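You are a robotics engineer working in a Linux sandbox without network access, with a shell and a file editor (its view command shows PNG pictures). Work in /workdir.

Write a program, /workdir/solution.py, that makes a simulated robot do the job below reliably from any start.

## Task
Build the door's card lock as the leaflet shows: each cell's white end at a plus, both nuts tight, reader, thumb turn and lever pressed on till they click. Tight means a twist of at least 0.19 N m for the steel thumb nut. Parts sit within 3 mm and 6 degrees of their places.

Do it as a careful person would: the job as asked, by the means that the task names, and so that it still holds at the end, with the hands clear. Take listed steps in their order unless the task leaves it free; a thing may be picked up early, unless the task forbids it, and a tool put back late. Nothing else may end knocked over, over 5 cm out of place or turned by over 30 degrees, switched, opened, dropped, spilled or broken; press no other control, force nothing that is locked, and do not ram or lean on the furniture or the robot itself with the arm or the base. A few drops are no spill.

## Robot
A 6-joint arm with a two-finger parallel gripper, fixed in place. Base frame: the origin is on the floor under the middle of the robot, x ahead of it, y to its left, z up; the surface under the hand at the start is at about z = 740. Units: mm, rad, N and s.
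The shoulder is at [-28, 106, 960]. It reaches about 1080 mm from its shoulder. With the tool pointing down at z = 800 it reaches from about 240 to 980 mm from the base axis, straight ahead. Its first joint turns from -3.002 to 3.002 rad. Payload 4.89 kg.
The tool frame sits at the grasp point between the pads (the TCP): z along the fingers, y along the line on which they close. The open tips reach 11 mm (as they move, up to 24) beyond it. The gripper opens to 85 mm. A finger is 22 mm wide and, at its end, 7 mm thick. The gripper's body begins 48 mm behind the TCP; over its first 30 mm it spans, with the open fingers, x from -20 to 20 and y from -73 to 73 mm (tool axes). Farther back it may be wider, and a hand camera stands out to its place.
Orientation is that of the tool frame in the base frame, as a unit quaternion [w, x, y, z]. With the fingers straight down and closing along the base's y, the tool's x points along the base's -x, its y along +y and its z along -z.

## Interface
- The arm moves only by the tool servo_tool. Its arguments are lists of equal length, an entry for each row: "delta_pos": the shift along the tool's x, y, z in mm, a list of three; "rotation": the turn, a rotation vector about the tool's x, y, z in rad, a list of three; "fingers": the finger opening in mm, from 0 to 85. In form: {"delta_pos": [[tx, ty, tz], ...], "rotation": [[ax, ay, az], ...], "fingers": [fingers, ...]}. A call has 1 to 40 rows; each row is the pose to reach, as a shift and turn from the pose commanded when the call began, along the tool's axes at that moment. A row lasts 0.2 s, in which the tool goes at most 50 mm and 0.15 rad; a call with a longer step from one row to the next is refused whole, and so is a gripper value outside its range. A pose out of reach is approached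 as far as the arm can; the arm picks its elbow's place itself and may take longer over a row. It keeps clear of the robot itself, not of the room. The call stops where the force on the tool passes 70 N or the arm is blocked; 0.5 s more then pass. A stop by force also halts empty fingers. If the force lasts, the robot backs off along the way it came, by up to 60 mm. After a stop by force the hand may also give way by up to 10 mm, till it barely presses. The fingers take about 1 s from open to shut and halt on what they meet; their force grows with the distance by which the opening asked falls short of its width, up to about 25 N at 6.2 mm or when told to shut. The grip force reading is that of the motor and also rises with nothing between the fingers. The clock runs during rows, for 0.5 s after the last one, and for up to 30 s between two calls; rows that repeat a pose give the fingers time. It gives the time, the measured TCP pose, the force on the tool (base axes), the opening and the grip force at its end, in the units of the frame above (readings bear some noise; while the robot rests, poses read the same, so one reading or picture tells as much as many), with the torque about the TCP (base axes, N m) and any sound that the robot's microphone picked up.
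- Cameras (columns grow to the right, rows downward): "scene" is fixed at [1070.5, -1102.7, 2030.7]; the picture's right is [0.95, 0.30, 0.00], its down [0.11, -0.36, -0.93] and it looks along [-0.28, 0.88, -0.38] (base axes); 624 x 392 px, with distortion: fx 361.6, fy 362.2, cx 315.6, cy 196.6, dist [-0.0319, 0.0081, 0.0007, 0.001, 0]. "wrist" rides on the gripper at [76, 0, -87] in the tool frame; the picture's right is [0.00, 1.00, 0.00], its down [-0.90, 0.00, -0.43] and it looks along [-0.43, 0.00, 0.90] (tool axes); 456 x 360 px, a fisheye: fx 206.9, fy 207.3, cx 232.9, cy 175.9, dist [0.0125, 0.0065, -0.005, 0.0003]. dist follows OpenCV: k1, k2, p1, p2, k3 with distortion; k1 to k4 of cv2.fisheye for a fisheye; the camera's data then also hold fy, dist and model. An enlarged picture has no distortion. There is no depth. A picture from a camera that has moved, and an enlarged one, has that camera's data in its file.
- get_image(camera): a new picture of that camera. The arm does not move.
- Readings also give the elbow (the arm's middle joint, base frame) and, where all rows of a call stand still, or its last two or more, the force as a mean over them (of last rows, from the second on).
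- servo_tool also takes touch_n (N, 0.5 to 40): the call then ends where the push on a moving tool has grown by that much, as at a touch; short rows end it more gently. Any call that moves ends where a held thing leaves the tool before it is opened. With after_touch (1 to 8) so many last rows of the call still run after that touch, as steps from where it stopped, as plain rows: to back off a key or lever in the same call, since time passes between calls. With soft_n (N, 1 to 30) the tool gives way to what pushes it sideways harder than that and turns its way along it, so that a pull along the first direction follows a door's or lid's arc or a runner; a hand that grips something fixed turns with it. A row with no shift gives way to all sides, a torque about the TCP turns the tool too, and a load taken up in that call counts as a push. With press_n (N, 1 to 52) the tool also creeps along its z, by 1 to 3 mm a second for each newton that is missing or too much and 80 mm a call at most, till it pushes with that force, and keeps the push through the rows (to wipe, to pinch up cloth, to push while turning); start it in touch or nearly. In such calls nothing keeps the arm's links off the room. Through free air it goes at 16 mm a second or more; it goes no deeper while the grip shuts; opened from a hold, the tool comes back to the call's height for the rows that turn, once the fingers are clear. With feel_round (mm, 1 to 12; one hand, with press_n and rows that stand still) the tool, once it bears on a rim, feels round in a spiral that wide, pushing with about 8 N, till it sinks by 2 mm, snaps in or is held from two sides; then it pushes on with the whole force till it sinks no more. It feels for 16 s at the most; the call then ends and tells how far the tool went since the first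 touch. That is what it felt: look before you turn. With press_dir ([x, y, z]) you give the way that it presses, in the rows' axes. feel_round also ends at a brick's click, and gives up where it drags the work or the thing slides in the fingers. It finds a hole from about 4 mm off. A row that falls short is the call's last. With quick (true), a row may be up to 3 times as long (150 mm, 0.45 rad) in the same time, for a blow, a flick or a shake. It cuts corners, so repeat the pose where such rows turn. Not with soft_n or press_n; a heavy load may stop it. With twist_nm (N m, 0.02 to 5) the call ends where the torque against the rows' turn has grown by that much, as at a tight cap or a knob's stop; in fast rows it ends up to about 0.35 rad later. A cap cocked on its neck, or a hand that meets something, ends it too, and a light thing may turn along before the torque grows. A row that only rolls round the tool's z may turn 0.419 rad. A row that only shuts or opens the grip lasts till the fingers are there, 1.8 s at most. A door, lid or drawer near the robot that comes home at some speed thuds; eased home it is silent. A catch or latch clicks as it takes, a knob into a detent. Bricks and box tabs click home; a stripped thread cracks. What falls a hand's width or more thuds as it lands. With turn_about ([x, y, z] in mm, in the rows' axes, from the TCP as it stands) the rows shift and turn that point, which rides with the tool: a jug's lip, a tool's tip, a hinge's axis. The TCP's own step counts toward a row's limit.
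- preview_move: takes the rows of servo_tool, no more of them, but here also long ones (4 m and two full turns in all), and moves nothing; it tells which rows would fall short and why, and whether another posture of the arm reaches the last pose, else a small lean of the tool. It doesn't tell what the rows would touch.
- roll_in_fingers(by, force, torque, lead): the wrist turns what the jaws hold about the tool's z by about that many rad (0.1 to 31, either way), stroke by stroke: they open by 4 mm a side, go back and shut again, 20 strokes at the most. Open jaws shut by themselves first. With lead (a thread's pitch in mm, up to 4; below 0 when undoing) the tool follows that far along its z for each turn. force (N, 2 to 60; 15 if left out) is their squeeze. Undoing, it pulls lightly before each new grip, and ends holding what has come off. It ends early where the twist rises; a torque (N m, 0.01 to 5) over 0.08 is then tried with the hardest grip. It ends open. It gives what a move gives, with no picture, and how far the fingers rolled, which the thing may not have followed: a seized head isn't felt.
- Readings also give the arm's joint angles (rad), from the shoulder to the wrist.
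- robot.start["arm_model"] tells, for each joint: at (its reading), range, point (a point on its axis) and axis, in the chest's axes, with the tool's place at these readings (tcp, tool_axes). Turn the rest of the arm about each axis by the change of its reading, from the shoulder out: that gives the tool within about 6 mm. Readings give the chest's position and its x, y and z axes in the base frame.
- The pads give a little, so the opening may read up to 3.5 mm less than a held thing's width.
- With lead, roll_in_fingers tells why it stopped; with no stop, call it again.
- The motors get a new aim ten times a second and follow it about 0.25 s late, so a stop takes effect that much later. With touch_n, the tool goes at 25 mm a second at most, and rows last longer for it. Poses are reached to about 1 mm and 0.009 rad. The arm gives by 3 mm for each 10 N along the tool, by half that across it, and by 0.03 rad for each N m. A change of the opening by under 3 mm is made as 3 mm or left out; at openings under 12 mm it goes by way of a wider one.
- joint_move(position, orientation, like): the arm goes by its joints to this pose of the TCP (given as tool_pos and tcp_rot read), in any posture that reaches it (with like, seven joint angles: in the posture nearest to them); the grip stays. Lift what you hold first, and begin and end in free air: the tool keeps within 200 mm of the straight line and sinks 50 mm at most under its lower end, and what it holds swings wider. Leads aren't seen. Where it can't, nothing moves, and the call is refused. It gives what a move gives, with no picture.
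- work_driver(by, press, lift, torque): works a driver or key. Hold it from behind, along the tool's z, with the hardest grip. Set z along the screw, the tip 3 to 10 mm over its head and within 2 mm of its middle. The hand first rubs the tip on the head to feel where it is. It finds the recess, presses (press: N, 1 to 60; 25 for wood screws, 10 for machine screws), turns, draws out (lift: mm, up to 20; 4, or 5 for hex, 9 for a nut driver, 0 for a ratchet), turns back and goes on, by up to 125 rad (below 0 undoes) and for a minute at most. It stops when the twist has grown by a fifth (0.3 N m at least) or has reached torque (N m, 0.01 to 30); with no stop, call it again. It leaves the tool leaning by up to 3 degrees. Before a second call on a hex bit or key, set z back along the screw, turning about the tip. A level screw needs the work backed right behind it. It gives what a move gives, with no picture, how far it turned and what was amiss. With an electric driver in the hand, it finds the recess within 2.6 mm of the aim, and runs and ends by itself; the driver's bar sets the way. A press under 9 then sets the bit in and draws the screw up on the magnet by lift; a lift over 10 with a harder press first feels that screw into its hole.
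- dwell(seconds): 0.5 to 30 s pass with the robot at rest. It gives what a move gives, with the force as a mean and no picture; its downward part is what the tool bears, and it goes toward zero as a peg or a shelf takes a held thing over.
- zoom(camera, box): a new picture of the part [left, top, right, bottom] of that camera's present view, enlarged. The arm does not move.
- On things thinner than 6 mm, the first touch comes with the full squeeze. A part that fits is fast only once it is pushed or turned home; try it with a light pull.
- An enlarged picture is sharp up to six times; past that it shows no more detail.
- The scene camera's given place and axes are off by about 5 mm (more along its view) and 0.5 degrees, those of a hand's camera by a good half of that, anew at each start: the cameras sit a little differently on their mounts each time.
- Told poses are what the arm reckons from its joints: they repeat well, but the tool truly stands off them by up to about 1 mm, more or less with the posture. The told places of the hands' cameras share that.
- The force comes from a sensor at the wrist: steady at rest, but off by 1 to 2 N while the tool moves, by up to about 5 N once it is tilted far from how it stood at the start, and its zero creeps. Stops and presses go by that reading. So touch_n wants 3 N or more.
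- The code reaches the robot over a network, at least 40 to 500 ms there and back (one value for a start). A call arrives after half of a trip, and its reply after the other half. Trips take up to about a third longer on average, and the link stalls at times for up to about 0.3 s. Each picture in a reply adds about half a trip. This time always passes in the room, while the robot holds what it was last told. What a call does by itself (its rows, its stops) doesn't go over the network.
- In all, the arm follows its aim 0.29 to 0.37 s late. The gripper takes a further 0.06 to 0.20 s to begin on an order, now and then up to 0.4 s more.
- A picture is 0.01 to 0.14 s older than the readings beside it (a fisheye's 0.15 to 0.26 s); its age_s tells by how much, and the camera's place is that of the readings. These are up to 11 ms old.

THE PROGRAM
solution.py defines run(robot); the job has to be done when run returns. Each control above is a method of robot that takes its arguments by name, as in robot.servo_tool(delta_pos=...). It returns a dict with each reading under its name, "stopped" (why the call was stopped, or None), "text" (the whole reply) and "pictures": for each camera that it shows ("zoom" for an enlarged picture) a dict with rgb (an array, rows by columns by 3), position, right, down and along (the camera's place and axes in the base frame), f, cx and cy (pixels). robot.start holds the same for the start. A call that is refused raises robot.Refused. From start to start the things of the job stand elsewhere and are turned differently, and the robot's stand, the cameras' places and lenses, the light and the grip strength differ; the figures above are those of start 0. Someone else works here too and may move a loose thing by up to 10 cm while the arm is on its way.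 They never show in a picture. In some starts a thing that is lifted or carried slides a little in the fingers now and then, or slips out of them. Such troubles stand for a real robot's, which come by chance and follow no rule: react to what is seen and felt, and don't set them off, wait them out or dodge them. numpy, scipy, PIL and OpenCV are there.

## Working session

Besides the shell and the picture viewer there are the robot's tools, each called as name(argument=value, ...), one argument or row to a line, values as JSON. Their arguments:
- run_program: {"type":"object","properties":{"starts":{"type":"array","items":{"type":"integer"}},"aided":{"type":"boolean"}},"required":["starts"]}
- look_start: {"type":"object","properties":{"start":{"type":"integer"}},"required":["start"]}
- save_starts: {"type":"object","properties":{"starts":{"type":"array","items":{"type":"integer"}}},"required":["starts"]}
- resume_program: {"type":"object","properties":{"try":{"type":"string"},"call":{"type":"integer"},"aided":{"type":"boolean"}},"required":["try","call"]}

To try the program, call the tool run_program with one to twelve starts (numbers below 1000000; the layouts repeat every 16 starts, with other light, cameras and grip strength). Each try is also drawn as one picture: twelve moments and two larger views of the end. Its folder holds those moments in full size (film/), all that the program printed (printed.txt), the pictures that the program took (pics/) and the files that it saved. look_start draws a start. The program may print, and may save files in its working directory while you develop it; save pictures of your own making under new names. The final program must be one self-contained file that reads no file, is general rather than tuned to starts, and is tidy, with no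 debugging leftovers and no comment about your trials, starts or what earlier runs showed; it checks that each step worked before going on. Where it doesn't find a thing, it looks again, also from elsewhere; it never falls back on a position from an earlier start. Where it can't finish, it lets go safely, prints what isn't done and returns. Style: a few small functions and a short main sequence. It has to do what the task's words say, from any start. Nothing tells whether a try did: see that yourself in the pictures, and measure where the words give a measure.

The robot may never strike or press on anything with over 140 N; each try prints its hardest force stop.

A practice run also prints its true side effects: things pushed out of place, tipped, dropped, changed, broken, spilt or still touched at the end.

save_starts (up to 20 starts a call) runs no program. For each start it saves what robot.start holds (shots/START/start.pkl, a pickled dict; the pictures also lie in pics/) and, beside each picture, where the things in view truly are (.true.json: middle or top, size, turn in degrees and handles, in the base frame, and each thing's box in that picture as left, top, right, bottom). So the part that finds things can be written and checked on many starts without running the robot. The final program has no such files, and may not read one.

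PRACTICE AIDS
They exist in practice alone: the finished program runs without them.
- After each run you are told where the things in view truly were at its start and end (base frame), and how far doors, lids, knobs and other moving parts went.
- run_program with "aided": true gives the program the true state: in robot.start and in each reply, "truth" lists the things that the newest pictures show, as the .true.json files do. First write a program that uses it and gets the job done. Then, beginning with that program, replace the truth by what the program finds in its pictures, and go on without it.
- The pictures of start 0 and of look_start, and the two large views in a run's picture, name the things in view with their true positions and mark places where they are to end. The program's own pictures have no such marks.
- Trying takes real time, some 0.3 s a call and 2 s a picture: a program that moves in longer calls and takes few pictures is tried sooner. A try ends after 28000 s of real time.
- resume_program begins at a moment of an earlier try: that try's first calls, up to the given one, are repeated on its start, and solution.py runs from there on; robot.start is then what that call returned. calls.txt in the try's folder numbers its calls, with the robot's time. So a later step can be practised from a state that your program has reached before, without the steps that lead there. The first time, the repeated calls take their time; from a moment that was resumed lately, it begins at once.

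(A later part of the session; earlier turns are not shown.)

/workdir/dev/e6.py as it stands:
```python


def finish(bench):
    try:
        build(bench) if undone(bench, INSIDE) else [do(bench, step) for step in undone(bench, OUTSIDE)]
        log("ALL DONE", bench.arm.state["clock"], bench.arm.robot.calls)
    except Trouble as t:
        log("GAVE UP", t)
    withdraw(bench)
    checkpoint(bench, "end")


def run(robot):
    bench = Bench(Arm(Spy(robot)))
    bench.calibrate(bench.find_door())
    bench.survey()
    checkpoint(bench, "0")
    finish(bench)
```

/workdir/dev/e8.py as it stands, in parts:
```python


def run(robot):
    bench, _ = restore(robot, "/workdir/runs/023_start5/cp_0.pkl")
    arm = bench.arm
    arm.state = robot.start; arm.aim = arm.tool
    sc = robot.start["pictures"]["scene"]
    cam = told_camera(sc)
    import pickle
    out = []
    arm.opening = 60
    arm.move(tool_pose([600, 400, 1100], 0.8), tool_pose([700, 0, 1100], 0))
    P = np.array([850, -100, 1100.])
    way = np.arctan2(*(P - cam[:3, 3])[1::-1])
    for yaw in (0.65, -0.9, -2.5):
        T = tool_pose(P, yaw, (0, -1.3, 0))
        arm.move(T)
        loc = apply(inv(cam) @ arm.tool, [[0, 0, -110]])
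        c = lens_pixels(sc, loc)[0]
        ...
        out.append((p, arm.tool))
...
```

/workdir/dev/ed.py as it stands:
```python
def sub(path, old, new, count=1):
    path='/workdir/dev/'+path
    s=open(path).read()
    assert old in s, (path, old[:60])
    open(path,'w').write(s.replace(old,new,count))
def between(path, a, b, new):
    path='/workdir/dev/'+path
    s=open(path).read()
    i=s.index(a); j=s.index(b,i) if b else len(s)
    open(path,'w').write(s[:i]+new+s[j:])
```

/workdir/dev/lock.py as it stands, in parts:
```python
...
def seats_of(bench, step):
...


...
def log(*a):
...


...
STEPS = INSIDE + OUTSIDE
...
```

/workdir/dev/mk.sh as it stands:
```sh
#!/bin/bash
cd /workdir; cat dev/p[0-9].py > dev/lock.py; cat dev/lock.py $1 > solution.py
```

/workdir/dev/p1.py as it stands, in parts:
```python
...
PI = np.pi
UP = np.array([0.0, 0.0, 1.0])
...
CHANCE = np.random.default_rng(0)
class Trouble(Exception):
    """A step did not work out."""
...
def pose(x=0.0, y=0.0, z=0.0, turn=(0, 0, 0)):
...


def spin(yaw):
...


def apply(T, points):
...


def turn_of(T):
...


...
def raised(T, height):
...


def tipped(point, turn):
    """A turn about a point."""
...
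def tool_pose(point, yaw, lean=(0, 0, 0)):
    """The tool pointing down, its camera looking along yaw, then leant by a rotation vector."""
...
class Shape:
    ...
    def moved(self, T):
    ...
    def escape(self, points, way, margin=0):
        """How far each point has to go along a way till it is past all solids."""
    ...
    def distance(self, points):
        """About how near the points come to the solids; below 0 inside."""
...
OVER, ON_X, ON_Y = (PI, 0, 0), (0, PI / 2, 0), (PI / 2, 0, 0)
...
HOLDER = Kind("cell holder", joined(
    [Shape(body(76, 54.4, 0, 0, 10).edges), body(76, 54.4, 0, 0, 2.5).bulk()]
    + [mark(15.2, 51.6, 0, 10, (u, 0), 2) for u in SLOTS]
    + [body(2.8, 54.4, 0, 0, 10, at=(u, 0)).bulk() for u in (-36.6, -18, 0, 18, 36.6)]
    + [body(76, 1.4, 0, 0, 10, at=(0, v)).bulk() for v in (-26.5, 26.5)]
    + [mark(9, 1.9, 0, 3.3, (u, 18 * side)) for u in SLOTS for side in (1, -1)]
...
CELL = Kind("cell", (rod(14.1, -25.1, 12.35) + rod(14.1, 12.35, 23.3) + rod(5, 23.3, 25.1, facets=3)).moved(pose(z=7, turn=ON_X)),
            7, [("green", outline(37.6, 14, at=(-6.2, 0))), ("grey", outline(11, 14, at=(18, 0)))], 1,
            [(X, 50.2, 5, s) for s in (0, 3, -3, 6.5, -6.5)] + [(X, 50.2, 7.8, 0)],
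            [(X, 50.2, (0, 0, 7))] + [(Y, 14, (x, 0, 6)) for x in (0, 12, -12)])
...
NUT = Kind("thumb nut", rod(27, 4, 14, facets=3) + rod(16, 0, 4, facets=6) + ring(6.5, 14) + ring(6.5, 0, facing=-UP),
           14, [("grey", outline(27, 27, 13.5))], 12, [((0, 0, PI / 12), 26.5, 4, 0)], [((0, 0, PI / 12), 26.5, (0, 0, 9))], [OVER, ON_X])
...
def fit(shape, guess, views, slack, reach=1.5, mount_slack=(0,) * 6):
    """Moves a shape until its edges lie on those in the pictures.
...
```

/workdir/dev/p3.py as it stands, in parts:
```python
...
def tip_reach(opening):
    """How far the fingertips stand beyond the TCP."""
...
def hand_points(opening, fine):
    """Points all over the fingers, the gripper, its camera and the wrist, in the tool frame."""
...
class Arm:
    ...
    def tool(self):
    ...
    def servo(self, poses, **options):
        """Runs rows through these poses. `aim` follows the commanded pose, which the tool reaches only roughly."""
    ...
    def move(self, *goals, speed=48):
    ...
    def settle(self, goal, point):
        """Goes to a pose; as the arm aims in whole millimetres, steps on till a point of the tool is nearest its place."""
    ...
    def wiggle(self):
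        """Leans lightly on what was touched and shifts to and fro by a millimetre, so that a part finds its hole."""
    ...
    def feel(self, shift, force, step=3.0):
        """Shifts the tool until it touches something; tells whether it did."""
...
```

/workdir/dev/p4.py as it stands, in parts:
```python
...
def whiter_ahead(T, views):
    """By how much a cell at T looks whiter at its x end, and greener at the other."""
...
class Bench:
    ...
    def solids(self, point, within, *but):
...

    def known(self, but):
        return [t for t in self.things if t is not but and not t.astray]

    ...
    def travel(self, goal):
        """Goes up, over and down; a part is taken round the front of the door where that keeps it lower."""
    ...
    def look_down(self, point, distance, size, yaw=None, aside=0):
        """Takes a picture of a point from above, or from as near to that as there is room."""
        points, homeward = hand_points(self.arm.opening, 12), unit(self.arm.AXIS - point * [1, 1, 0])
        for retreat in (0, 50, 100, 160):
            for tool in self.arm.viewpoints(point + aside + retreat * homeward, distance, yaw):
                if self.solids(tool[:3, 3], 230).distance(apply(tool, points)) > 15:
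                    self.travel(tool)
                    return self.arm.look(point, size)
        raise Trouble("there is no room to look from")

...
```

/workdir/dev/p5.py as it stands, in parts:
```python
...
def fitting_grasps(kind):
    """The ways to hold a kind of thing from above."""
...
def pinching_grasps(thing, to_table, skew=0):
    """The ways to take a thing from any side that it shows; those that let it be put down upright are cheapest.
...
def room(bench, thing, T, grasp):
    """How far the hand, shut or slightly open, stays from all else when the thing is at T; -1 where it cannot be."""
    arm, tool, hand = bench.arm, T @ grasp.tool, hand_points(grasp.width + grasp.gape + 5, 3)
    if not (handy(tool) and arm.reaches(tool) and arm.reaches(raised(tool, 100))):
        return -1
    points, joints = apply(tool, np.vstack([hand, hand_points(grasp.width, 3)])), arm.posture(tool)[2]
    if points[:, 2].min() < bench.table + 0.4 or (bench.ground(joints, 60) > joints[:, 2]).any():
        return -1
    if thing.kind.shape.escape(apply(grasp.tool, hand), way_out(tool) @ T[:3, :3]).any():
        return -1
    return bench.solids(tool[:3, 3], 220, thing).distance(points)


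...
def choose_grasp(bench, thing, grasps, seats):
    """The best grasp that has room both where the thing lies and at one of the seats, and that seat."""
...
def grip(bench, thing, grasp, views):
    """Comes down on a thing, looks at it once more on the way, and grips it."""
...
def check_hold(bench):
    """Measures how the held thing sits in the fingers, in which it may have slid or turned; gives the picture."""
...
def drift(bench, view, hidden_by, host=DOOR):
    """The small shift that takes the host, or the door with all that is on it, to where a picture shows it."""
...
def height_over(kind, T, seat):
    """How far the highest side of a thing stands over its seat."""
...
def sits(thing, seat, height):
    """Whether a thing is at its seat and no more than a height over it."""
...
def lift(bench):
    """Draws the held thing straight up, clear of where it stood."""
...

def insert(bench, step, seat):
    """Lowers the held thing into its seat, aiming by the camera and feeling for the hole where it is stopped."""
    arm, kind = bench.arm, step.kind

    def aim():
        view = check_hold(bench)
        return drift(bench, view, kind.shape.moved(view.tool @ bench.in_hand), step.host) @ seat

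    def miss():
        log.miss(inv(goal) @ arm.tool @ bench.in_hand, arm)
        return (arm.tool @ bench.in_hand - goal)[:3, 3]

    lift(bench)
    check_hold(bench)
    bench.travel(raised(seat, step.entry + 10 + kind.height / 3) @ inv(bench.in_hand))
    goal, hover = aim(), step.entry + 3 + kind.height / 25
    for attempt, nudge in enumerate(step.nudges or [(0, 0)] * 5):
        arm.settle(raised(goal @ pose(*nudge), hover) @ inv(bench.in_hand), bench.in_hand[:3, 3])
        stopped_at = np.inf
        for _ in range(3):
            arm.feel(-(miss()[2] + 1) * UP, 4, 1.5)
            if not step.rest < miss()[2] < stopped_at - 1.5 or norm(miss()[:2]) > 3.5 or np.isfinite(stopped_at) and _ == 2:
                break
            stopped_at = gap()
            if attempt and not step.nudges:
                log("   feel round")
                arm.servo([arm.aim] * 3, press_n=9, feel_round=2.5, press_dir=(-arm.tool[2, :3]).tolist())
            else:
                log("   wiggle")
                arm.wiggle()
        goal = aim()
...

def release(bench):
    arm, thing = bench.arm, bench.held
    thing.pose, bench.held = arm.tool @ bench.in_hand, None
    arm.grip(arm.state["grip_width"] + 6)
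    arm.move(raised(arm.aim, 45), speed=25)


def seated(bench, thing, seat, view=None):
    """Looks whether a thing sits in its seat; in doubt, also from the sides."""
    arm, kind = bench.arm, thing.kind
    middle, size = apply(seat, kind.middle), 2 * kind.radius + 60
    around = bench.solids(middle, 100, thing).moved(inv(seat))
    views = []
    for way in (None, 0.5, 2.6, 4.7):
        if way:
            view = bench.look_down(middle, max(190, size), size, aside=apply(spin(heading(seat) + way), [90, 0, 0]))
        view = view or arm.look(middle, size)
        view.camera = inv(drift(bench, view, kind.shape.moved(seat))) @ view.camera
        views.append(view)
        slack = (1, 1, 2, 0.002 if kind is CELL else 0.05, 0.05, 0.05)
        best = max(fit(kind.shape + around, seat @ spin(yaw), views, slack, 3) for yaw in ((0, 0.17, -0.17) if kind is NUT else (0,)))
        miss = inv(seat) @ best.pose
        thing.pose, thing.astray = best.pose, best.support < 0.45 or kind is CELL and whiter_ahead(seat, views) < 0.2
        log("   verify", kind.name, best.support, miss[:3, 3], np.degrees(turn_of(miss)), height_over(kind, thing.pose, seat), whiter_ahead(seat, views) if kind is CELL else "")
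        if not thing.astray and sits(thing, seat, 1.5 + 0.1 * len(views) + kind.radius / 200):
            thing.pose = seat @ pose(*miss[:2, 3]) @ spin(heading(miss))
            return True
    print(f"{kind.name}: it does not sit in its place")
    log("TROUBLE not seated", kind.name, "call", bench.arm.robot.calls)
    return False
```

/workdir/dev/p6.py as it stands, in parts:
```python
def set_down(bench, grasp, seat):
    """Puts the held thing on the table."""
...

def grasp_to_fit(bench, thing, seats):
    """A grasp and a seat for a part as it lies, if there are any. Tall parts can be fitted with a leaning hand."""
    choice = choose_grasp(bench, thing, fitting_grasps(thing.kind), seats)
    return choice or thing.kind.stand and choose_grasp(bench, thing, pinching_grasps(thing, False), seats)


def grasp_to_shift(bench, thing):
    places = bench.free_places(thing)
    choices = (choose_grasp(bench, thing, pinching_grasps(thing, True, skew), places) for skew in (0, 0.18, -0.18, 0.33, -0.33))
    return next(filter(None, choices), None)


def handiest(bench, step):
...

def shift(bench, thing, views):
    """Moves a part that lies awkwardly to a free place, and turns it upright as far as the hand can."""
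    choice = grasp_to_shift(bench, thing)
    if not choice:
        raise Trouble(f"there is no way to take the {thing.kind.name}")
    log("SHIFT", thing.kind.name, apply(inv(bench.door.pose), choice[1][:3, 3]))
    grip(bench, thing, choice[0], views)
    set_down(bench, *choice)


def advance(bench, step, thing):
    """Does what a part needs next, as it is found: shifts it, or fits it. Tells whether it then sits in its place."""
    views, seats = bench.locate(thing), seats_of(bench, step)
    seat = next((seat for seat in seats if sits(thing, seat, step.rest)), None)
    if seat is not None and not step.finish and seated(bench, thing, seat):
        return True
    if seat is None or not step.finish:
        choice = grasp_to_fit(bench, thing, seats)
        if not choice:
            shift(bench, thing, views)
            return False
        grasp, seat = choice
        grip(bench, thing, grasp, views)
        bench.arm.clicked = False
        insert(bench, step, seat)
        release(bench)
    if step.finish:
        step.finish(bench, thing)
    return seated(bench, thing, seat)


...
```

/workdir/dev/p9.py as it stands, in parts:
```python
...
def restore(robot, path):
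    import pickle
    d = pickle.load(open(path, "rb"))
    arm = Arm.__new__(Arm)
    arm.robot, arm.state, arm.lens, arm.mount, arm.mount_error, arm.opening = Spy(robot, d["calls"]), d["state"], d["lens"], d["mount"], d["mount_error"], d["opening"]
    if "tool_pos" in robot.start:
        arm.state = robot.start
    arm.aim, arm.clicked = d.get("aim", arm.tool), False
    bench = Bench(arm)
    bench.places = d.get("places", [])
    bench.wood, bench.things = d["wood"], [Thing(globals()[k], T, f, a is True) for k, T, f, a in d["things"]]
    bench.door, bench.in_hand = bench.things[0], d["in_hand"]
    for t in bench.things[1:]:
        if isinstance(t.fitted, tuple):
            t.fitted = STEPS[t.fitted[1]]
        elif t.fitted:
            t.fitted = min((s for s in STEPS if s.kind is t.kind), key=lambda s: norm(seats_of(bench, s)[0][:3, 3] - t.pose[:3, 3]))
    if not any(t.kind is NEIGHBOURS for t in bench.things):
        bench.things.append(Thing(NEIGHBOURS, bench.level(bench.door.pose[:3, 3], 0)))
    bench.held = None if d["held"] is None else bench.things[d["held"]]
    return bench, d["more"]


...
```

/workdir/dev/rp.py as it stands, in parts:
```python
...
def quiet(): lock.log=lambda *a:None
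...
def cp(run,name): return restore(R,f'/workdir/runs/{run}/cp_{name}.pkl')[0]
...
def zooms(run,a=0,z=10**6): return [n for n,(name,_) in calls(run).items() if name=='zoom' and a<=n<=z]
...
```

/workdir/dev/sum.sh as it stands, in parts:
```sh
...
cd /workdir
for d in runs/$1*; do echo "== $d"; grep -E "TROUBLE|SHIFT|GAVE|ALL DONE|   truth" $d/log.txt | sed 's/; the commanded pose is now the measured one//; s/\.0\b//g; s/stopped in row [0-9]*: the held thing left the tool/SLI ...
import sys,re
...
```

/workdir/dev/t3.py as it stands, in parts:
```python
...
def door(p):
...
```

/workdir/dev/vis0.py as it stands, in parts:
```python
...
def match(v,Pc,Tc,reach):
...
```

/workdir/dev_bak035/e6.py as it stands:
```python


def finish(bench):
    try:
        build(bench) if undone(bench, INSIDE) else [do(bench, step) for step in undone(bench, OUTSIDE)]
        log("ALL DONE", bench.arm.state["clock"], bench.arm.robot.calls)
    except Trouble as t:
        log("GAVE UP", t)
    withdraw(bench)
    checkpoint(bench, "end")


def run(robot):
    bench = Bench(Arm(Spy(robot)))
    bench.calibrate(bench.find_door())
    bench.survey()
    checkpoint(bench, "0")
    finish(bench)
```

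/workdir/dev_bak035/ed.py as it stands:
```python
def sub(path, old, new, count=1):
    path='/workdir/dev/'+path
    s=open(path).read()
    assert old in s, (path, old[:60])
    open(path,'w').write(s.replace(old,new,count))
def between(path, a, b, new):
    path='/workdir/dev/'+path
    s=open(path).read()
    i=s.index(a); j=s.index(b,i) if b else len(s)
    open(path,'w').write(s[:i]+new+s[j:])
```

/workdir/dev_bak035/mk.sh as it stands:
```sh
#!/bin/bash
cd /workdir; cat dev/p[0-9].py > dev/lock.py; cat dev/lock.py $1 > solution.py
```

```bash
cd /workdir/dev && python - <<'EOF'
from ed import *
between('p5.py','def insert(bench, step, seat):','def release(bench):','''def lower(bench, step, goal, firmly):
    """Feels down towards the goal; a part that is stopped short is wiggled, or firmly pressed round, to find its hole."""
    arm, stopped_at = bench.arm, np.inf

    def miss():
        log.miss(inv(goal) @ arm.tool @ bench.in_hand, arm)
        return (arm.tool @ bench.in_hand - goal)[:3, 3]

    arm.feel(-(miss()[2] + 1) * UP, 4, 1.5)
    for _ in range(2):
        if not step.rest < miss()[2] < stopped_at - 1.5 or norm(miss()[:2]) > 3.5:
            break
        stopped_at = miss()[2]
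        if firmly:
            log("   feel round")
            arm.servo([arm.aim] * 3, press_n=9, feel_round=2.5, press_dir=(-arm.tool[2, :3]).tolist())
        else:
            log("   wiggle")
            arm.wiggle()
        arm.feel(-(miss()[2] + 1) * UP, 4, 1.5)
    miss()


def insert(bench, step, seat):
    """Carries the held thing over its seat and lowers it in, aiming by the camera."""
    arm, kind = bench.arm, step.kind
    hover = step.entry + 3 + kind.height / 25

    def aim():
        view = check_hold(bench)
        return drift(bench, view, kind.shape.moved(view.tool @ bench.in_hand), step.host) @ seat

    lift(bench)
    check_hold(bench)
    bench.travel(raised(seat, step.entry + 10 + kind.height / 3) @ inv(bench.in_hand))
    goal = aim()
    for attempt, nudge in enumerate(step.nudges or [(0, 0)] * 5):
        arm.settle(raised(goal @ pose(*nudge), hover) @ inv(bench.in_hand), bench.in_hand[:3, 3])
        lower(bench, step, goal, firmly=attempt and not step.nudges)
        goal = aim()
        log("   height", height_over(kind, arm.tool @ bench.in_hand, goal))
        if height_over(kind, arm.tool @ bench.in_hand, goal) < step.rest + 0.8:
            return
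        arm.move(raised(arm.aim, max(3, hover - (arm.tool @ bench.in_hand - goal)[2, 3])), speed=10)
    raise Trouble(f"the {kind.name} does not go into its place")


''')
sub('p5.py','''        log.miss(inv(goal) @ arm.tool @ bench.in_hand, arm)
''','''        log.miss(inv(goal) @ arm.tool @ bench.in_hand, arm)
''')
sub('p5.py','''        arm.feel(-(miss()[2] + 1) * UP, 4, 1.5)
    miss()
''','''        arm.feel(-(miss()[2] + 1) * UP, 4, 1.5)
    log.miss(inv(goal) @ arm.tool @ bench.in_hand, arm)
''')
EOF
cat strip.py; cd ..; grep -n "verify" runs/035_start63/log.txt | head -30; grep -n -B3 -A10 "not seated" runs/035_start63/log.txt | grep -v resid | head -60; grep -n "verify cell holder" runs/031_start2/log.txt
```

```text
"""p1..p6 without the dev lines -> final.py"""
import re,ast
src="".join(open(f"/workdir/dev/p{k}.py").read() for k in range(1,7))
out=[]
for l in src.split("\n"):
    s=l.strip()
    if s.startswith(("log(","log.miss(","log.after_trouble(")): continue
    l=l.replace("return log.after_step(bench, step)","return")
    out.append(l)
src="\n".join(out)
assert not re.search(r"(?<![.\w])log[.(]",src)
ast.parse(src)
open("/workdir/dev/final.py","w").write(src)
print(len(out),"lines; long:",[(i+1,len(l)) for i,l in enumerate(out) if len(l)>130])
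73:   verify long spindle 0.84 [-0.18  0.21  0.38] [ 0.35  0.   -0.13] 0.40 
105:   verify short spindle 0.85 [ 0.46  0.02 -0.31] [ 0.29 -0.42 -0.05] -0.27 
151:   verify clutch motor 0.85 [-0.19  0.37 -0.2 ] [ 0.34 -0.42 -0.34] 0.01 
184:   verify spring cassette 0.79 [ 0.6   0.02 -0.66] [ 0.13 -0.7  -0.33] -0.40 
255:   verify cell holder 0.90 [-0.1   0.3   0.23] [0.71 0.2  0.04] 0.70 
287:   verify circuit board 0.90 [ 0.   -0.22  0.16] [ 0.6  -0.12 -0.06] 0.47 
316:   verify cell 0.76 [ 0.2   0.74 -0.02] [-0.    1.12  0.25] 0.47 1.08
348:   verify cell 0.83 [-0.24 -0.72  0.97] [0.   0.72 0.52] 1.28 1.44
381:   verify cell 0.91 [0.82 0.32 0.89] [-0.    0.09 -0.02] 0.93 0.97
415:   verify cell 0.83 [-0.05 -0.74  1.78] [ 0.   -0.27  0.26] 1.90 1.09
418:   verify cell 0.84 [-0.02 -0.68  0.05] [ 0.    0.18 -0.28] 0.13 2.54
426:   verify cell holder 0.79 [-0.21 -0.52  1.3 ] [ 3.38 -0.58 -0.22] 3.28 
429:   verify cell holder 0.78 [-0.43  0.14  0.03] [ 4.28 -0.19 -0.39] 2.18 
432:   verify cell holder 0.75 [-0.47  0.15  0.06] [ 4.63  0.03 -0.15] 2.28 
435:   verify cell holder 0.74 [-0.44  0.12 -0.03] [ 4.63 -0.03 -0.15] 2.19 
438:   verify long spindle 0.91 [-0.08  0.13 -0.25] [0.13 0.02 0.92] -0.24 
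440:   verify short spindle 0.89 [ 0.01 -0.39 -1.13] [ 0.12  0.19 -2.98] -1.12 
442:   verify spring cassette 0.90 [ 0.08  0.45 -0.47] [ 1.17  0.5  -0.33] -0.01 
444:   verify circuit board 0.95 [-0.01  0.02 -0.46] [ 0.96  0.38 -0.15] 0.10 
446:   verify clutch motor 0.99 [-0.29  0.    0.78] [ 0.09 -0.05 -0.47] 0.82 
448:   verify cell 0.96 [0.31 0.27 1.63] [-0.    3.52  0.03] 3.23 0.85
451:   verify cell 0.86 [ 0.89  0.4  -0.01] [0.   4.8  0.09] 2.21 1.84
454:   verify cell 0.85 [ 0.9   0.41 -0.02] [0.   4.74 0.1 ] 2.17 2.83
457:   verify cell 0.87 [ 0.94  0.39 -0.08] [0.   4.74 0.1 ] 2.12 2.83
460:   verify cell 0.90 [-0.32 -0.44  0.62] [ 0.   -4.52  0.11] 2.65 1.44
463:   verify cell 0.91 [-0.35 -0.41  0.45] [ 0.   -4.52  0.02] 2.48 2.89
466:   verify cell 0.89 [-0.54 -0.49 -0.04] [ 0.   -4.49 -0.05] 1.99 3.49
469:   verify cell 0.85 [-0.53 -0.5  -0.04] [ 0.   -4.52 -0.01] 2.01 4.64
471:   verify cell 0.97 [ 0.32 -0.31  2.23] [0.   4.17 0.23] 4.12 1.00
474:   verify cell 0.83 [ 1.26 -0.43 -0.24] [-0.    4.76 -0.02] 1.99 2.21
434-   drift 0.87 [-0.1  -0.01  0.23] -0.03
435-   verify cell holder 0.74 [-0.44  0.12 -0.03] [ 4.63 -0.03 -0.15] 2.19 
436:TROUBLE not seated cell holder call 310
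437-   drift 0.80 [-0.31 -0.05  0.15] -0.02
438-   verify long spindle 0.91 [-0.08  0.13 -0.25] [0.13 0.02 0.92] -0.24 
439-   drift 0.81 [-0.02 -0.01  0.03] -0.01
440-   verify short spindle 0.89 [ 0.01 -0.39 -1.13] [ 0.12  0.19 -2.98] -1.12 
441-   drift 0.83 [ 0.    0.   -0.01] -0.00
442-   verify spring cassette 0.90 [ 0.08  0.45 -0.47] [ 1.17  0.5  -0.33] -0.01 
443-   drift 0.91 [-0.41 -0.11  0.22] -0.06
444-   verify circuit board 0.95 [-0.01  0.02 -0.46] [ 0.96  0.38 -0.15] 0.10 
445-   drift 0.90 [ 0.01 -0.07  0.11] -0.02
446-   verify clutch motor 0.99 [-0.29  0.    0.78] [ 0.09 -0.05 -0.47] 0.82 
--
456-   drift 0.77 [-0.13 -0.15 -0.  ] -0.03
457-   verify cell 0.87 [ 0.94  0.39 -0.08] [0.   4.74 0.1 ] 2.12 2.83
458:TROUBLE not seated cell call 316
459-   drift 0.84 [ 0.02 -0.02  0.02] -0.01
460-   verify cell 0.90 [-0.32 -0.44  0.62] [ 0.   -4.52  0.11] 2.65 1.44
462-   drift 0.85 [-0.13 -0.16  0.18] -0.01
463-   verify cell 0.91 [-0.35 -0.41  0.45] [ 0.   -4.52  0.02] 2.48 2.89
465-   drift 0.79 [-0.02 -0.02 -0.07] 0.02
466-   verify cell 0.89 [-0.54 -0.49 -0.04] [ 0.   -4.49 -0.05] 1.99 3.49
468-   drift 0.76 [ 0.05 -0.04 -0.04] -0.00
--
479-   drift 0.81 [-0.18 -0.09  0.02] 0.03
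480-   verify cell 0.81 [ 1.07 -0.28  0.5 ] [ 0.    5.37 -0.01] 2.99 3.18
481:TROUBLE not seated cell call 328
482-   drift 0.91 [0.04 0.02 0.04] 0.01
483-   verify cell 0.85 [-0.5  -0.4   0.37] [ 0.   -4.23 -0.01] 2.29 1.44
485-   drift 0.79 [-0.04  0.05  0.11] -0.07
486-   verify cell 0.88 [-0.55 -0.47  0.19] [ 0.   -4.24 -0.09] 2.11 2.89
488-   drift 0.76 [ 0.01 -0.14 -0.11] -0.02
489-   verify cell 0.87 [-0.65 -0.55 -0.1 ] [ 0.   -4.27 -0.15] 1.85 3.53
491-inspect cell holder 0.88 0.89 [0.07 0.6  0.78]
216:   verify cell holder 0.65 [1.49 0.13 0.16] [-0.48 -4.42 -0.2 ] 3.30 
220:   verify cell holder 0.66 [ 1.63  0.16 -0.04] [-0.38 -4.53 -0.25] 3.13 
224:   verify cell holder 0.68 [ 1.63  0.19 -0.01] [-0.15 -4.39 -0.23] 2.96 
```

```bash
cd /workdir && dev/mk.sh dev/e6.py && cat > dev/t28.py <<'EOF'
from rp import *
def test(run,c,kind,ns):
    b=cp(run,c); quiet()
    th=[t for t in b.things if t.kind is kind][0]
    step=next(s for s in STEPS if s.kind is kind)
    seat=min(seats_of(b,step),key=lambda s:norm(s-th.pose))
    around=b.solids(apply(seat,kind.middle),100,th).moved(inv(seat))
    views=[]
    for n in ns:
        v=view(run,n,b); v.camera=inv(drift(b,v,kind.shape.moved(seat)))@v.camera; views.append(v)
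        out=[]
        for slack,reach in (((1,1,2,0.05,0.05,0.05),3),((0.7,0.7,0.3,.003,.003,.03),3),((0.7,0.7,0.3,.003,.003,.03),1.5)):
            f=fit(kind.shape+around,seat,views,slack,reach); m=inv(seat)@f.pose
            out.append(f'{f.support:.2f}/{f.sure:.2f} {m[:3,3]} {np.degrees(turn_of(m))} h{height_over(kind,f.pose,seat):.1f}')
        print(run,n,' | '.join(out))
print(zooms('035_start63',285,312))
z=zooms('035_start63',290,312)
test('035_start63',10,HOLDER,z[-6:-5]+z[-3:])
EOF
cd dev; OMP_NUM_THREADS=1 python t28.py; cd ..; sed -n 205,230p runs/031_start2/log.txt | grep -v resid; ls runs/031_start2/
```

```text
[285, 289, 293, 296, 298, 300, 302, 304, 306, 308, 310, 312]
035_start63 302 0.94/0.92 [ 0.54 -0.62  1.83] [ 2.75 -1.42 -0.9 ] h4.1 | 0.86/0.80 [-0.49 -1.17  0.07] [ 0.03  0.01 -0.1 ] h0.1 | 0.93/0.92 [-0.45  0.36  0.16] [ 0.01 -0.01 -0.04] h0.2
035_start63 308 0.71/0.71 [-0.61 -0.02 -0.14] [ 2.89  0.25 -0.79] h1.4 | 0.88/0.86 [-0.39  0.33  0.31] [ 0.02  0.01 -0.06] h0.3 | 0.88/0.86 [-0.39  0.33  0.31] [ 0.02  0.01 -0.06] h0.3
035_start63 310 0.72/0.68 [-0.4   0.01 -0.11] [ 3.87 -0.27 -0.45] h1.9 | 0.75/0.73 [-0.38 -1.04  0.2 ] [ 0.11 -0.04 -0.13] h0.3 | 0.83/0.80 [-0.36  0.3   0.32] [ 0.03 -0.03 -0.03] h0.4
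035_start63 312 0.71/0.67 [-0.45 -0.01 -0.17] [ 3.63 -0.05 -0.34] h1.6 | 0.81/0.78 [-0.37  0.33  0.28] [ 0.08 -0.03 -0.04] h0.3 | 0.81/0.78 [-0.37  0.33  0.28] [ 0.08 -0.03 -0.04] h0.3
   miss [ 0.91 -0.17  7.02] [-0.04  0.01  0.01] [-0.6, 0.3, 1.6] 417.20
   feel round
   miss [ 2.03 -0.77  3.84] [ 0.06 -0.82 -0.1 ] [0.0, 2.3, 2.3] 423.90
   hold 0.55 [0.19 0.07 0.12] [-0.01  0.13 -0.64] 54.30
   slid? 0.54 [0.89 0.07 0.57] [-0.08 -0.83 -0.31]
   drift 0.86 [-0.04 -0.31  0.24] 0.01
   height 4.01
   drift 0.92 [-0.06 -0.25 -0.  ] -0.01
   verify cell holder 0.65 [1.49 0.13 0.16] [-0.48 -4.42 -0.2 ] 3.30 
   drift 0.84 [-0.07 -0.08 -0.03] 0.01
   verify cell holder 0.66 [ 1.63  0.16 -0.04] [-0.38 -4.53 -0.25] 3.13 
   drift 0.86 [-0.08 -0.05  0.05] 0.00
   verify cell holder 0.68 [ 1.63  0.19 -0.01] [-0.15 -4.39 -0.23] 2.96 
TRUTH cell holder [ 1.6 -0.7  4.4] yaw 0 tilt 5
cpu 108.46 9060.72
CHECKPOINT 5 call 158
inspect circuit board 0.93 0.94 [-0.14 -0.05 -0.02]
grasp [ 0.   -0.   28.34] width 16 lean 0.00 then 0.00 rest 0.00 cost 0.00 open 25
calls.txt
cp_0.pkl
cp_1.pkl
cp_2.pkl
cp_3.pkl
cp_4.pkl
cp_5.pkl
cp_6.pkl
cp_7.pkl
cp_trouble245.pkl
cp_trouble309.pkl
cp_trouble368.pkl
cp_trouble427.pkl
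cp_trouble485.pkl
cp_trouble543.pkl
cp_trouble564.pkl
cp_trouble642.pkl
cp_trouble700.pkl
cp_trouble758.pkl
cp_trouble816.pkl
cp_trouble874.pkl
film
film.png
log.txt
pics
printed.txt
solution.py
texts.txt
```

```bash
cd /workdir/dev && cat >> t28.py <<'EOF'
print(zooms('031_start2',148,160))
test('031_start2',5,HOLDER,zooms('031_start2',148,158)[-3:])
EOF
OMP_NUM_THREADS=1 python t28.py | tail -4
```

```text
[149, 152, 155, 158, 160]
031_start2 152 0.65/0.58 [1.44 0.13 0.16] [-0.47 -4.43 -0.2 ] h3.3 | 0.49/0.42 [0.11 0.1  0.02] [ 0.01 -0.    0.25] h0.0 | 0.49/0.42 [0.11 0.1  0.02] [ 0.01 -0.    0.25] h0.0
031_start2 155 0.66/0.63 [ 1.65  0.16 -0.17] [-0.37 -4.69 -0.24] h3.1 | 0.46/0.45 [ 0.17  0.15 -0.04] [-0.   -0.02  0.13] h-0.0 | 0.46/0.45 [ 0.17  0.15 -0.04] [-0.   -0.02  0.13] h-0.0
031_start2 158 0.67/0.65 [ 1.67  0.19 -0.14] [-0.13 -4.51 -0.24] h2.9 | 0.63/0.58 [1.55 0.19 0.09] [-0.01 -0.01  0.19] h0.1 | 0.44/0.41 [ 0.18  0.2  -0.07] [-0.   -0.03  0.2 ] h-0.0
```

```bash
cd /workdir/dev && python - <<'EOF'
from ed import *
between('p5.py','        slack = (1, 1, 2, 0.002 if kind is CELL else 0.05, 0.05, 0.05)','        log("   verify"','''        slack = (1, 1, 2, 0.002 if kind is CELL else 0.05, 0.05, 0.05)
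        best = max(fit(shape, seat @ spin(yaw), views, slack, 3) for yaw in ((0, 0.17, -0.17) if kind is NUT else (0,)))
        if way:
            level = fit(shape, seat, views, (0.7, 0.7, 0.3, 0.003, 0.003, 0.03))
            best = level if level.sure > best.sure - 0.03 else best
        miss = inv(seat) @ best.pose
        unclear = best.support < 0.35 + 0.4 / len(views) or kind is CELL and whiter_ahead(seat, views) < 0.2
        thing.pose, thing.astray = best.pose, unclear
''')
sub('p5.py','''    around = bench.solids(middle, 100, thing).moved(inv(seat))
    views = []
''','''    shape, views = kind.shape + bench.solids(middle, 100, thing).moved(inv(seat)), []
''')
sub('p5.py','if not thing.astray and sits(thing, seat, 1.5','if not unclear and sits(thing, seat, 1.5')
EOF
cd ..; grep -h "verify" runs/034_*/log.txt runs/035_*/log.txt | python -c "
import sys,re,collections,numpy as np
d=collections.defaultdict(list)
for l in sys.stdin:
    m=re.match(r'\s*verify (.*?) (\d\.\d\d) ',l); d[m[1]].append(float(m[2]))
for k,v in d.items(): print(k,len(v),np.round(np.percentile(v,[0,5,25,50,100]),2))"
```

```text
long spindle 47 [0.14 0.2  0.84 0.87 0.95]
short spindle 50 [0.19 0.29 0.8  0.88 0.97]
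clutch motor 43 [0.79 0.84 0.86 0.93 1.  ]
spring cassette 46 [0.76 0.78 0.81 0.83 0.91]
cell holder 67 [0.66 0.71 0.76 0.8  0.97]
circuit board 42 [0.81 0.87 0.9  0.94 0.97]
cell 220 [0.55 0.7  0.83 0.86 0.98]
lock cover 18 [0.98 0.98 0.99 1.   1.  ]
thumb nut 36 [0.73 0.74 0.81 0.86 0.95]
nylon bush 18 [0.92 0.95 0.95 0.97 0.98]
card reader 18 [0.95 0.95 0.98 0.98 0.99]
thumb turn 18 [0.67 0.68 0.7  0.75 0.81]
lever 18 [0.8  0.8  0.81 0.83 0.88]
```

```bash
cd /workdir && dev/mk.sh dev/e6.py && python - <<'EOF'
s=open('/workdir/dev/p9.py').read()
s=s.replace('''bench.wood, bench.things = d["wood"], [''','''bench.wood, bench.things = np.r_[d["wood"], 5.0][:3], [''')
open('/workdir/dev/p9.py','w').write(s)
EOF
dev/mk.sh dev/e6.py; cd dev; export OMP_NUM_THREADS=1; ls ../runs/035_start48 ../runs/035_start53 | grep cp_ | tr '\n' ' '; time python t26.py 035_start48 end LONG; time python t26.py 035_start53 trouble423 COVER
```

```text
cp_0.pkl cp_1.pkl cp_10.pkl cp_2.pkl cp_3.pkl cp_4.pkl cp_5.pkl cp_6.pkl cp_7.pkl cp_8.pkl cp_9.pkl cp_end.pkl cp_trouble169.pkl cp_trouble221.pkl cp_trouble278.pkl cp_trouble340.pkl cp_trouble394.pkl cp_trouble447.pkl cp_trouble519.pkl cp_trouble595.pkl cp_trouble752.pkl cp_trouble791.pkl cp_trouble799.pkl cp_trouble807.pkl cp_trouble815.pkl cp_trouble823.pkl cp_trouble831.pkl cp_trouble839.pkl cp_trouble847.pkl cp_trouble85.pkl cp_trouble855.pkl cp_trouble863.pkl cp_trouble888.pkl cp_0.pkl cp_1.pkl cp_10.pkl cp_2.pkl cp_3.pkl cp_4.pkl cp_5.pkl cp_6.pkl cp_7.pkl cp_8.pkl cp_9.pkl cp_trouble318.pkl cp_trouble327.pkl cp_trouble335.pkl cp_trouble343.pkl cp_trouble351.pkl cp_trouble359.pkl cp_trouble367.pkl cp_trouble375.pkl cp_trouble383.pkl cp_trouble391.pkl cp_trouble399.pkl cp_trouble407.pkl cp_trouble415.pkl cp_trouble423.pkl [ 151.61 -105.82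  -46.84] [[-0.1  -0.99  0.  ]
 [ 0.   -0.   -1.  ]
 [ 0.99 -0.1   0.  ]]
816 Counter({'table': 581, 'reach': 193, 'ok': 42})
4 Counter({'handy': 76, 'reach': 3, 'spring cassette': 2, 'ok': 2, 'door': 1})
816 Counter({'table': 581, 'reach': 193, 'ok': 42})
48 Counter({'ok': 415, 'reach': 284, 'joints': 131, 'lock cover': 82, 'door': 67, 'thumb turn': 12, 'spring cassette': 11, 'neighbours': 5, 'clutch motor': 1})
[  -3.86 -106.06  -20.15] [[ 0.99 -0.07 -0.08]
 [ 0.09  0.98  0.15]
 [ 0.07 -0.16  0.98]]
1920 Counter({'door': 1434, 'self': 411, 'table': 75})
1 Counter()
1920 Counter({'door': 1434, 'self': 411, 'table': 75})
6 Counter()
real	0m56.518s
user	0m50.634s
sys	0m5.175s

real	6m25.710s
user	5m45.576s
sys	0m39.139s
```

```bash
cd /workdir && dev/sum.sh 035_start48 30; dev/sum.sh 035_start53 12
```

```text
== runs/035_start48

TROUBLE there is no way to take the short spindle call 85 truth [([55, -13, 4], 1, 90), ([240, 8, -13], 11, 0)]
TROUBLE the arm cannot get there call 169 truth [([328, -125, -44], -43, 0)]
TROUBLE the spring cassette does not go into its place call 221 truth [([58, 1, 54], -91, 0)]
TROUBLE the spring cassette does not go into its place call 278 truth [([53, -2, 54], -90, 1)]
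TROUBLE the spring cassette does not go into its place call 340 truth [([54, -3, 54], 90, 1)]
TROUBLE the spring cassette does not go into its place call 394 truth [([56, -2, 54], 90, 1)]
TROUBLE the spring cassette does not go into its place call 447 truth [([53, -2, 54], 82, 0)]
TROUBLE not seated spring cassette call 513
TROUBLE the fingers met something beside the spring cassette call 519 truth [([55, -2, 6], -91, 0)]
TROUBLE SLIP call 595 truth [([-426, 27, -43], 61, 0), ([-342, -46, -43], 163, 15), ([-235, 136, -43], 127, 0), ([-204, 9, -40], 156
SHIFT cell [-260.15 -167.89  -49.97]
SHIFT cell [-260.15 -167.89  -49.97]
TROUBLE not seated long spindle call 731
TROUBLE SLIP call 752 truth [([87, -113, -43], -68, 91), ([106, -0, 1], -1, 0)]
SHIFT long spindle [ 178.96 -205.6   -50.03]
TROUBLE there is no way to take the long spindle call 791 truth [([153, -236, -46], -41, 90), ([106, -0, 1], -1, 0)]
TROUBLE there is no way to take the long spindle call 799 truth [([153, -236, -46], -41, 90), ([106, -0, 1], -1, 0)]
TROUBLE there is no way to take the long spindle call 807 truth [([153, -236, -46], -41, 90), ([106, -0, 1], -1, 0)]
TROUBLE there is no way to take the long spindle call 815 truth [([153, -236, -46], -41, 90), ([106, -0, 1], -1, 0)]
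TROUBLE there is no way to take the long spindle call 823 truth [([153, -236, -46], -41, 90), ([106, -0, 1], -1, 0)]
TROUBLE there is no way to take the long spindle call 831 truth [([153, -236, -46], -41, 90), ([106, -0, 1], -1, 0)]
TROUBLE there is no way to take the long spindle call 839 truth [([153, -236, -46], -41, 90), ([106, -0, 1], -1, 0)]
TROUBLE there is no way to take the long spindle call 847 truth [([153, -236, -46], -41, 90), ([106, -0, 1], -1, 0)]
TROUBLE there is no way to take the long spindle call 855 truth [([153, -236, -46], -41, 90), ([106, -0, 1], -1, 0)]
TROUBLE there is no way to take the long spindle call 863 truth [([153, -236, -46], -41, 90), ([106, -0, 1], -1, 0)]
SHIFT long spindle [ 150.7  -127.24  -50.02]
TROUBLE there is no way to take the long spindle call 888 truth [([151, -105, -46], 0, 90), ([106, -0, 1], -1, 0)]
GAVE UP the long spindle could not be fitted

   off: long spindle [-0.5, -12.9, -3.2] yaw 1.0 tilt 90
   feel 25 wiggle 8
== runs/035_start53

SHIFT spring cassette [ 226.75 -171.59  -50.02]
SHIFT cell holder [ 140.13 -121.02  -50.01]
SHIFT cell [-174.68 -133.56  -50.01]
TROUBLE SLIP call 318 truth [([-3, -107, -19], 5, 13)]
TROUBLE there is no way to take the lock cover call 327 truth [([-3, -107, -19], 5, 13)]
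TROUBLE there is no way to take the lock cover call 335 truth [([-3, -107, -19], 5, 13)]
TROUBLE there is no way to take the lock cover call 343 truth [([-3, -107, -19], 5, 13)]
TROUBLE there is no way to take the lock cover call 351 truth [([-3, -107, -19], 5, 13)]
TROUBLE there is no way to take the lock cover call 359 truth [([-3, -107, -19], 5, 13)]
TROUBLE there is no way to take the lock cover call 367 truth [([-3, -107, -19], 5, 13)]
TROUBLE there is no way to take the lock cover call 375 truth [([-3, -107, -19], 5, 13)]

   off: 
   feel 0 wiggle 0
```

```bash
cd /workdir/dev && python - <<'EOF'
from ed import *
sub('p4.py','''    def known(self, but):''','''    def gaps(self, points, but=None):
        """About how near the points come to each thing that is close to them."""
        near = ((t, points[norm(points - t.middle, axis=1) < t.kind.radius + 30]) for t in self.things if t is not but)
        return {t: t.kind.shape.distance(apply(inv(t.pose), close)) for t, close in near if len(close)}

    def clearance(self, points, but=None):
        return min([30, *self.gaps(points, but).values()])

    def known(self, but):''')
sub('p4.py','if self.solids(tool[:3, 3], 230).distance(apply(tool, points)) > 15:','if self.clearance(apply(tool, points)) > 15:')
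sub('p5.py','''    return bench.solids(tool[:3, 3], 220, thing).distance(points)''','''    return bench.clearance(points, thing)''')
between('p6.py','def grasp_to_fit(bench, thing, seats):','def grasp_to_shift','''def grasp_to_fit(bench, thing, seats):
    """A grasp and a seat for a part as it lies, if there are any. Tall parts can be fitted with a leaning hand."""
    kind = thing.kind
    choice = choose_grasp(bench, thing, fitting_grasps(kind), seats)
    for end in range(1 + kind.reversible if kind.stand else 0):
        if not choice:
            thing.pose = thing.pose @ tipped(kind.middle, np.multiply(OVER, end))
            choice = choose_grasp(bench, thing, pinching_grasps(thing, False), seats)
    return choice


''')
between('p6.py','def shift(bench, thing, views):','def advance','''def drag(bench, thing):
    """Draws a part that the fingers cannot get round some way into the open, with their shut tips on its top."""
    arm, points = bench.arm, apply(thing.pose, thing.kind.points)
    middle = thing.kind.points.mean(0, keepdims=True)
    top = apply(thing.pose, middle[0]) + (thing.kind.shape.escape(middle, thing.pose[2, :3])[0] + tip_reach(0)) * UP

    def crowding(way):
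        return sum((30 - gap) ** 2 * (3 if t.fitted else 1) for t, gap in bench.gaps(points + way, thing).items() if gap < 30)

    def clearance(tool):
        return min(bench.clearance(apply(T, hand_points(0, 7)), thing) for T in (tool, pose(*way) @ tool))

    turns = np.arange(0, 2 * PI, PI / 8) + CHANCE.uniform(0, PI / 8)
    way = min((apply(spin(turn), [35, 0, 0]) for turn in turns), key=crowding)
    tool = max(filter(arm.reaches, (tool_pose(top, turn) for turn in turns)), key=clearance, default=None)
    if tool is None or clearance(tool) < 0:
        raise Trouble(f"there is no way to take the {thing.kind.name}")
    log("DRAG", thing.kind.name, way @ bench.door.pose[:3, :3], clearance(tool))
    arm.grip(0)
    bench.travel(raised(tool, 12))
    if arm.feel(-18 * UP, 4, 1.5):
        arm.servo([pose(*share * way) @ arm.aim for share in np.linspace(0, 1, 15)], press_n=10)
        thing.pose = pose(*way) @ thing.pose
    thing.astray = True
    arm.move(raised(arm.aim, 45), speed=25)
    arm.grip(60)


def shift(bench, thing, views):
    """Moves a part that lies awkwardly to a free place, and turns it upright as far as the hand can."""
    choice = grasp_to_shift(bench, thing)
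    if not choice:
        return drag(bench, thing)
    log("SHIFT", thing.kind.name, apply(inv(bench.door.pose), choice[1][:3, 3]))
    grip(bench, thing, choice[0], views)
    set_down(bench, *choice)


''')
EOF
cd ..; sed -i 's/TROUBLE|SHIFT|GAVE/TROUBLE|SHIFT|DRAG|GAVE/' dev/sum.sh
cat dev/e7.py dev/e8.py | head -40; sed -n 315,330p runs/035_start53/calls.txt
```

```text
def run(robot):
    import pickle
    bench = Bench(Arm(Spy(robot)))
    arm = bench.arm
    bench.calibrate(bench.find_door())
    bench.survey()
    checkpoint(bench, "0")
    rng = np.random.default_rng(int(abs(robot.start["tool_pos"][0]) * 10 + bench.door.pose[0, 3] * 100))
    spots = [(-160, -52), (-95, -56), (-30, -50), (40, -58), (100, -50), (160, -55), (-178, 10), (176, 0), (-120, 52), (-40, 50), (50, 55), (130, 50), (-95, 10), (20, 0), (85, 15), (-40, -25)]
    rng.shuffle(spots)
    things = [t for k in (LONG, SHORT, LEVER, HOLDER, BOARD, MOTOR, READER, TURN, NUT, CASSETTE, BUSH) for t in bench.loose(k)] + bench.loose(CELL)[:3]
    for n, (thing, (u, v)) in enumerate(zip(things, spots)):
        try:
            seats = [bench.door.pose @ pose(u, v, 45) @ spin(a + rng.uniform(0, 1)) for a in (0, 2, 4)]
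            view = bench.locate(thing)
            grasp = choose_grasp(bench, thing, seats)
            if not grasp:
                continue
            pick(bench, thing, grasp, view)
            bench.travel(grasp.seat @ inv(bench.in_hand))
            arm.opening = min(85, grasp.width + 15)
            arm.servo([arm.aim] * 5)
            bench.held = None
            arm.move(raised(arm.aim, 60))
            drop = grasp.seat[:3, 3] * [1, 1, 0] + bench.table * UP
            thing.pose = bench.level(drop, 0)
            views = [bench.look_down(drop, 400, 330)]
            first = {"card reader": "reader", "cell holder": "holder", "lever": "lever", "cell": "green"}.get(thing.kind.name, thing.kind.name)
            truth = min((t for t in arm.robot.truth if first in t["name"]), key=lambda t: norm(np.array(t["centre"]) - drop))
            c = np.array(truth["centre"])
            for k in range(3):
                bench.look_down.__func__
                off = 65 * np.array([np.cos(k * 2.1), np.sin(k * 2.1), 0])
                bench.travel(arm.viewpoints(c + off, 270)[0])
                views.append(arm.look(c, 2 * thing.kind.radius + 70))
            log("CASE", n, thing.kind.name, (u, v), truth, apply(inv(bench.door.pose), c))
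            thing.pose = bench.level(c, 0)
            pickle.dump(dict(index=bench.things.index(thing), truth=truth, drop=drop, views=[(w.lens, w.tool, w.camera, round(arm.state["grip_width"])) for w in views]), open(f"case{n}.pkl", "wb"))
315 949.4 s servo_tool
316 950.9 s servo_tool
317 950.9 s zoom
318 956.1 s servo_tool
319 957.4 s servo_tool
320 958.9 s servo_tool
321 960.5 s servo_tool
322 963.6 s servo_tool
323 963.6 s zoom
324 966.7 s servo_tool
325 966.8 s zoom
326 969.9 s servo_tool
327 970.0 s zoom
328 1001.5 s servo_tool
329 1003.1 s servo_tool
330 1005.5 s servo_tool
```

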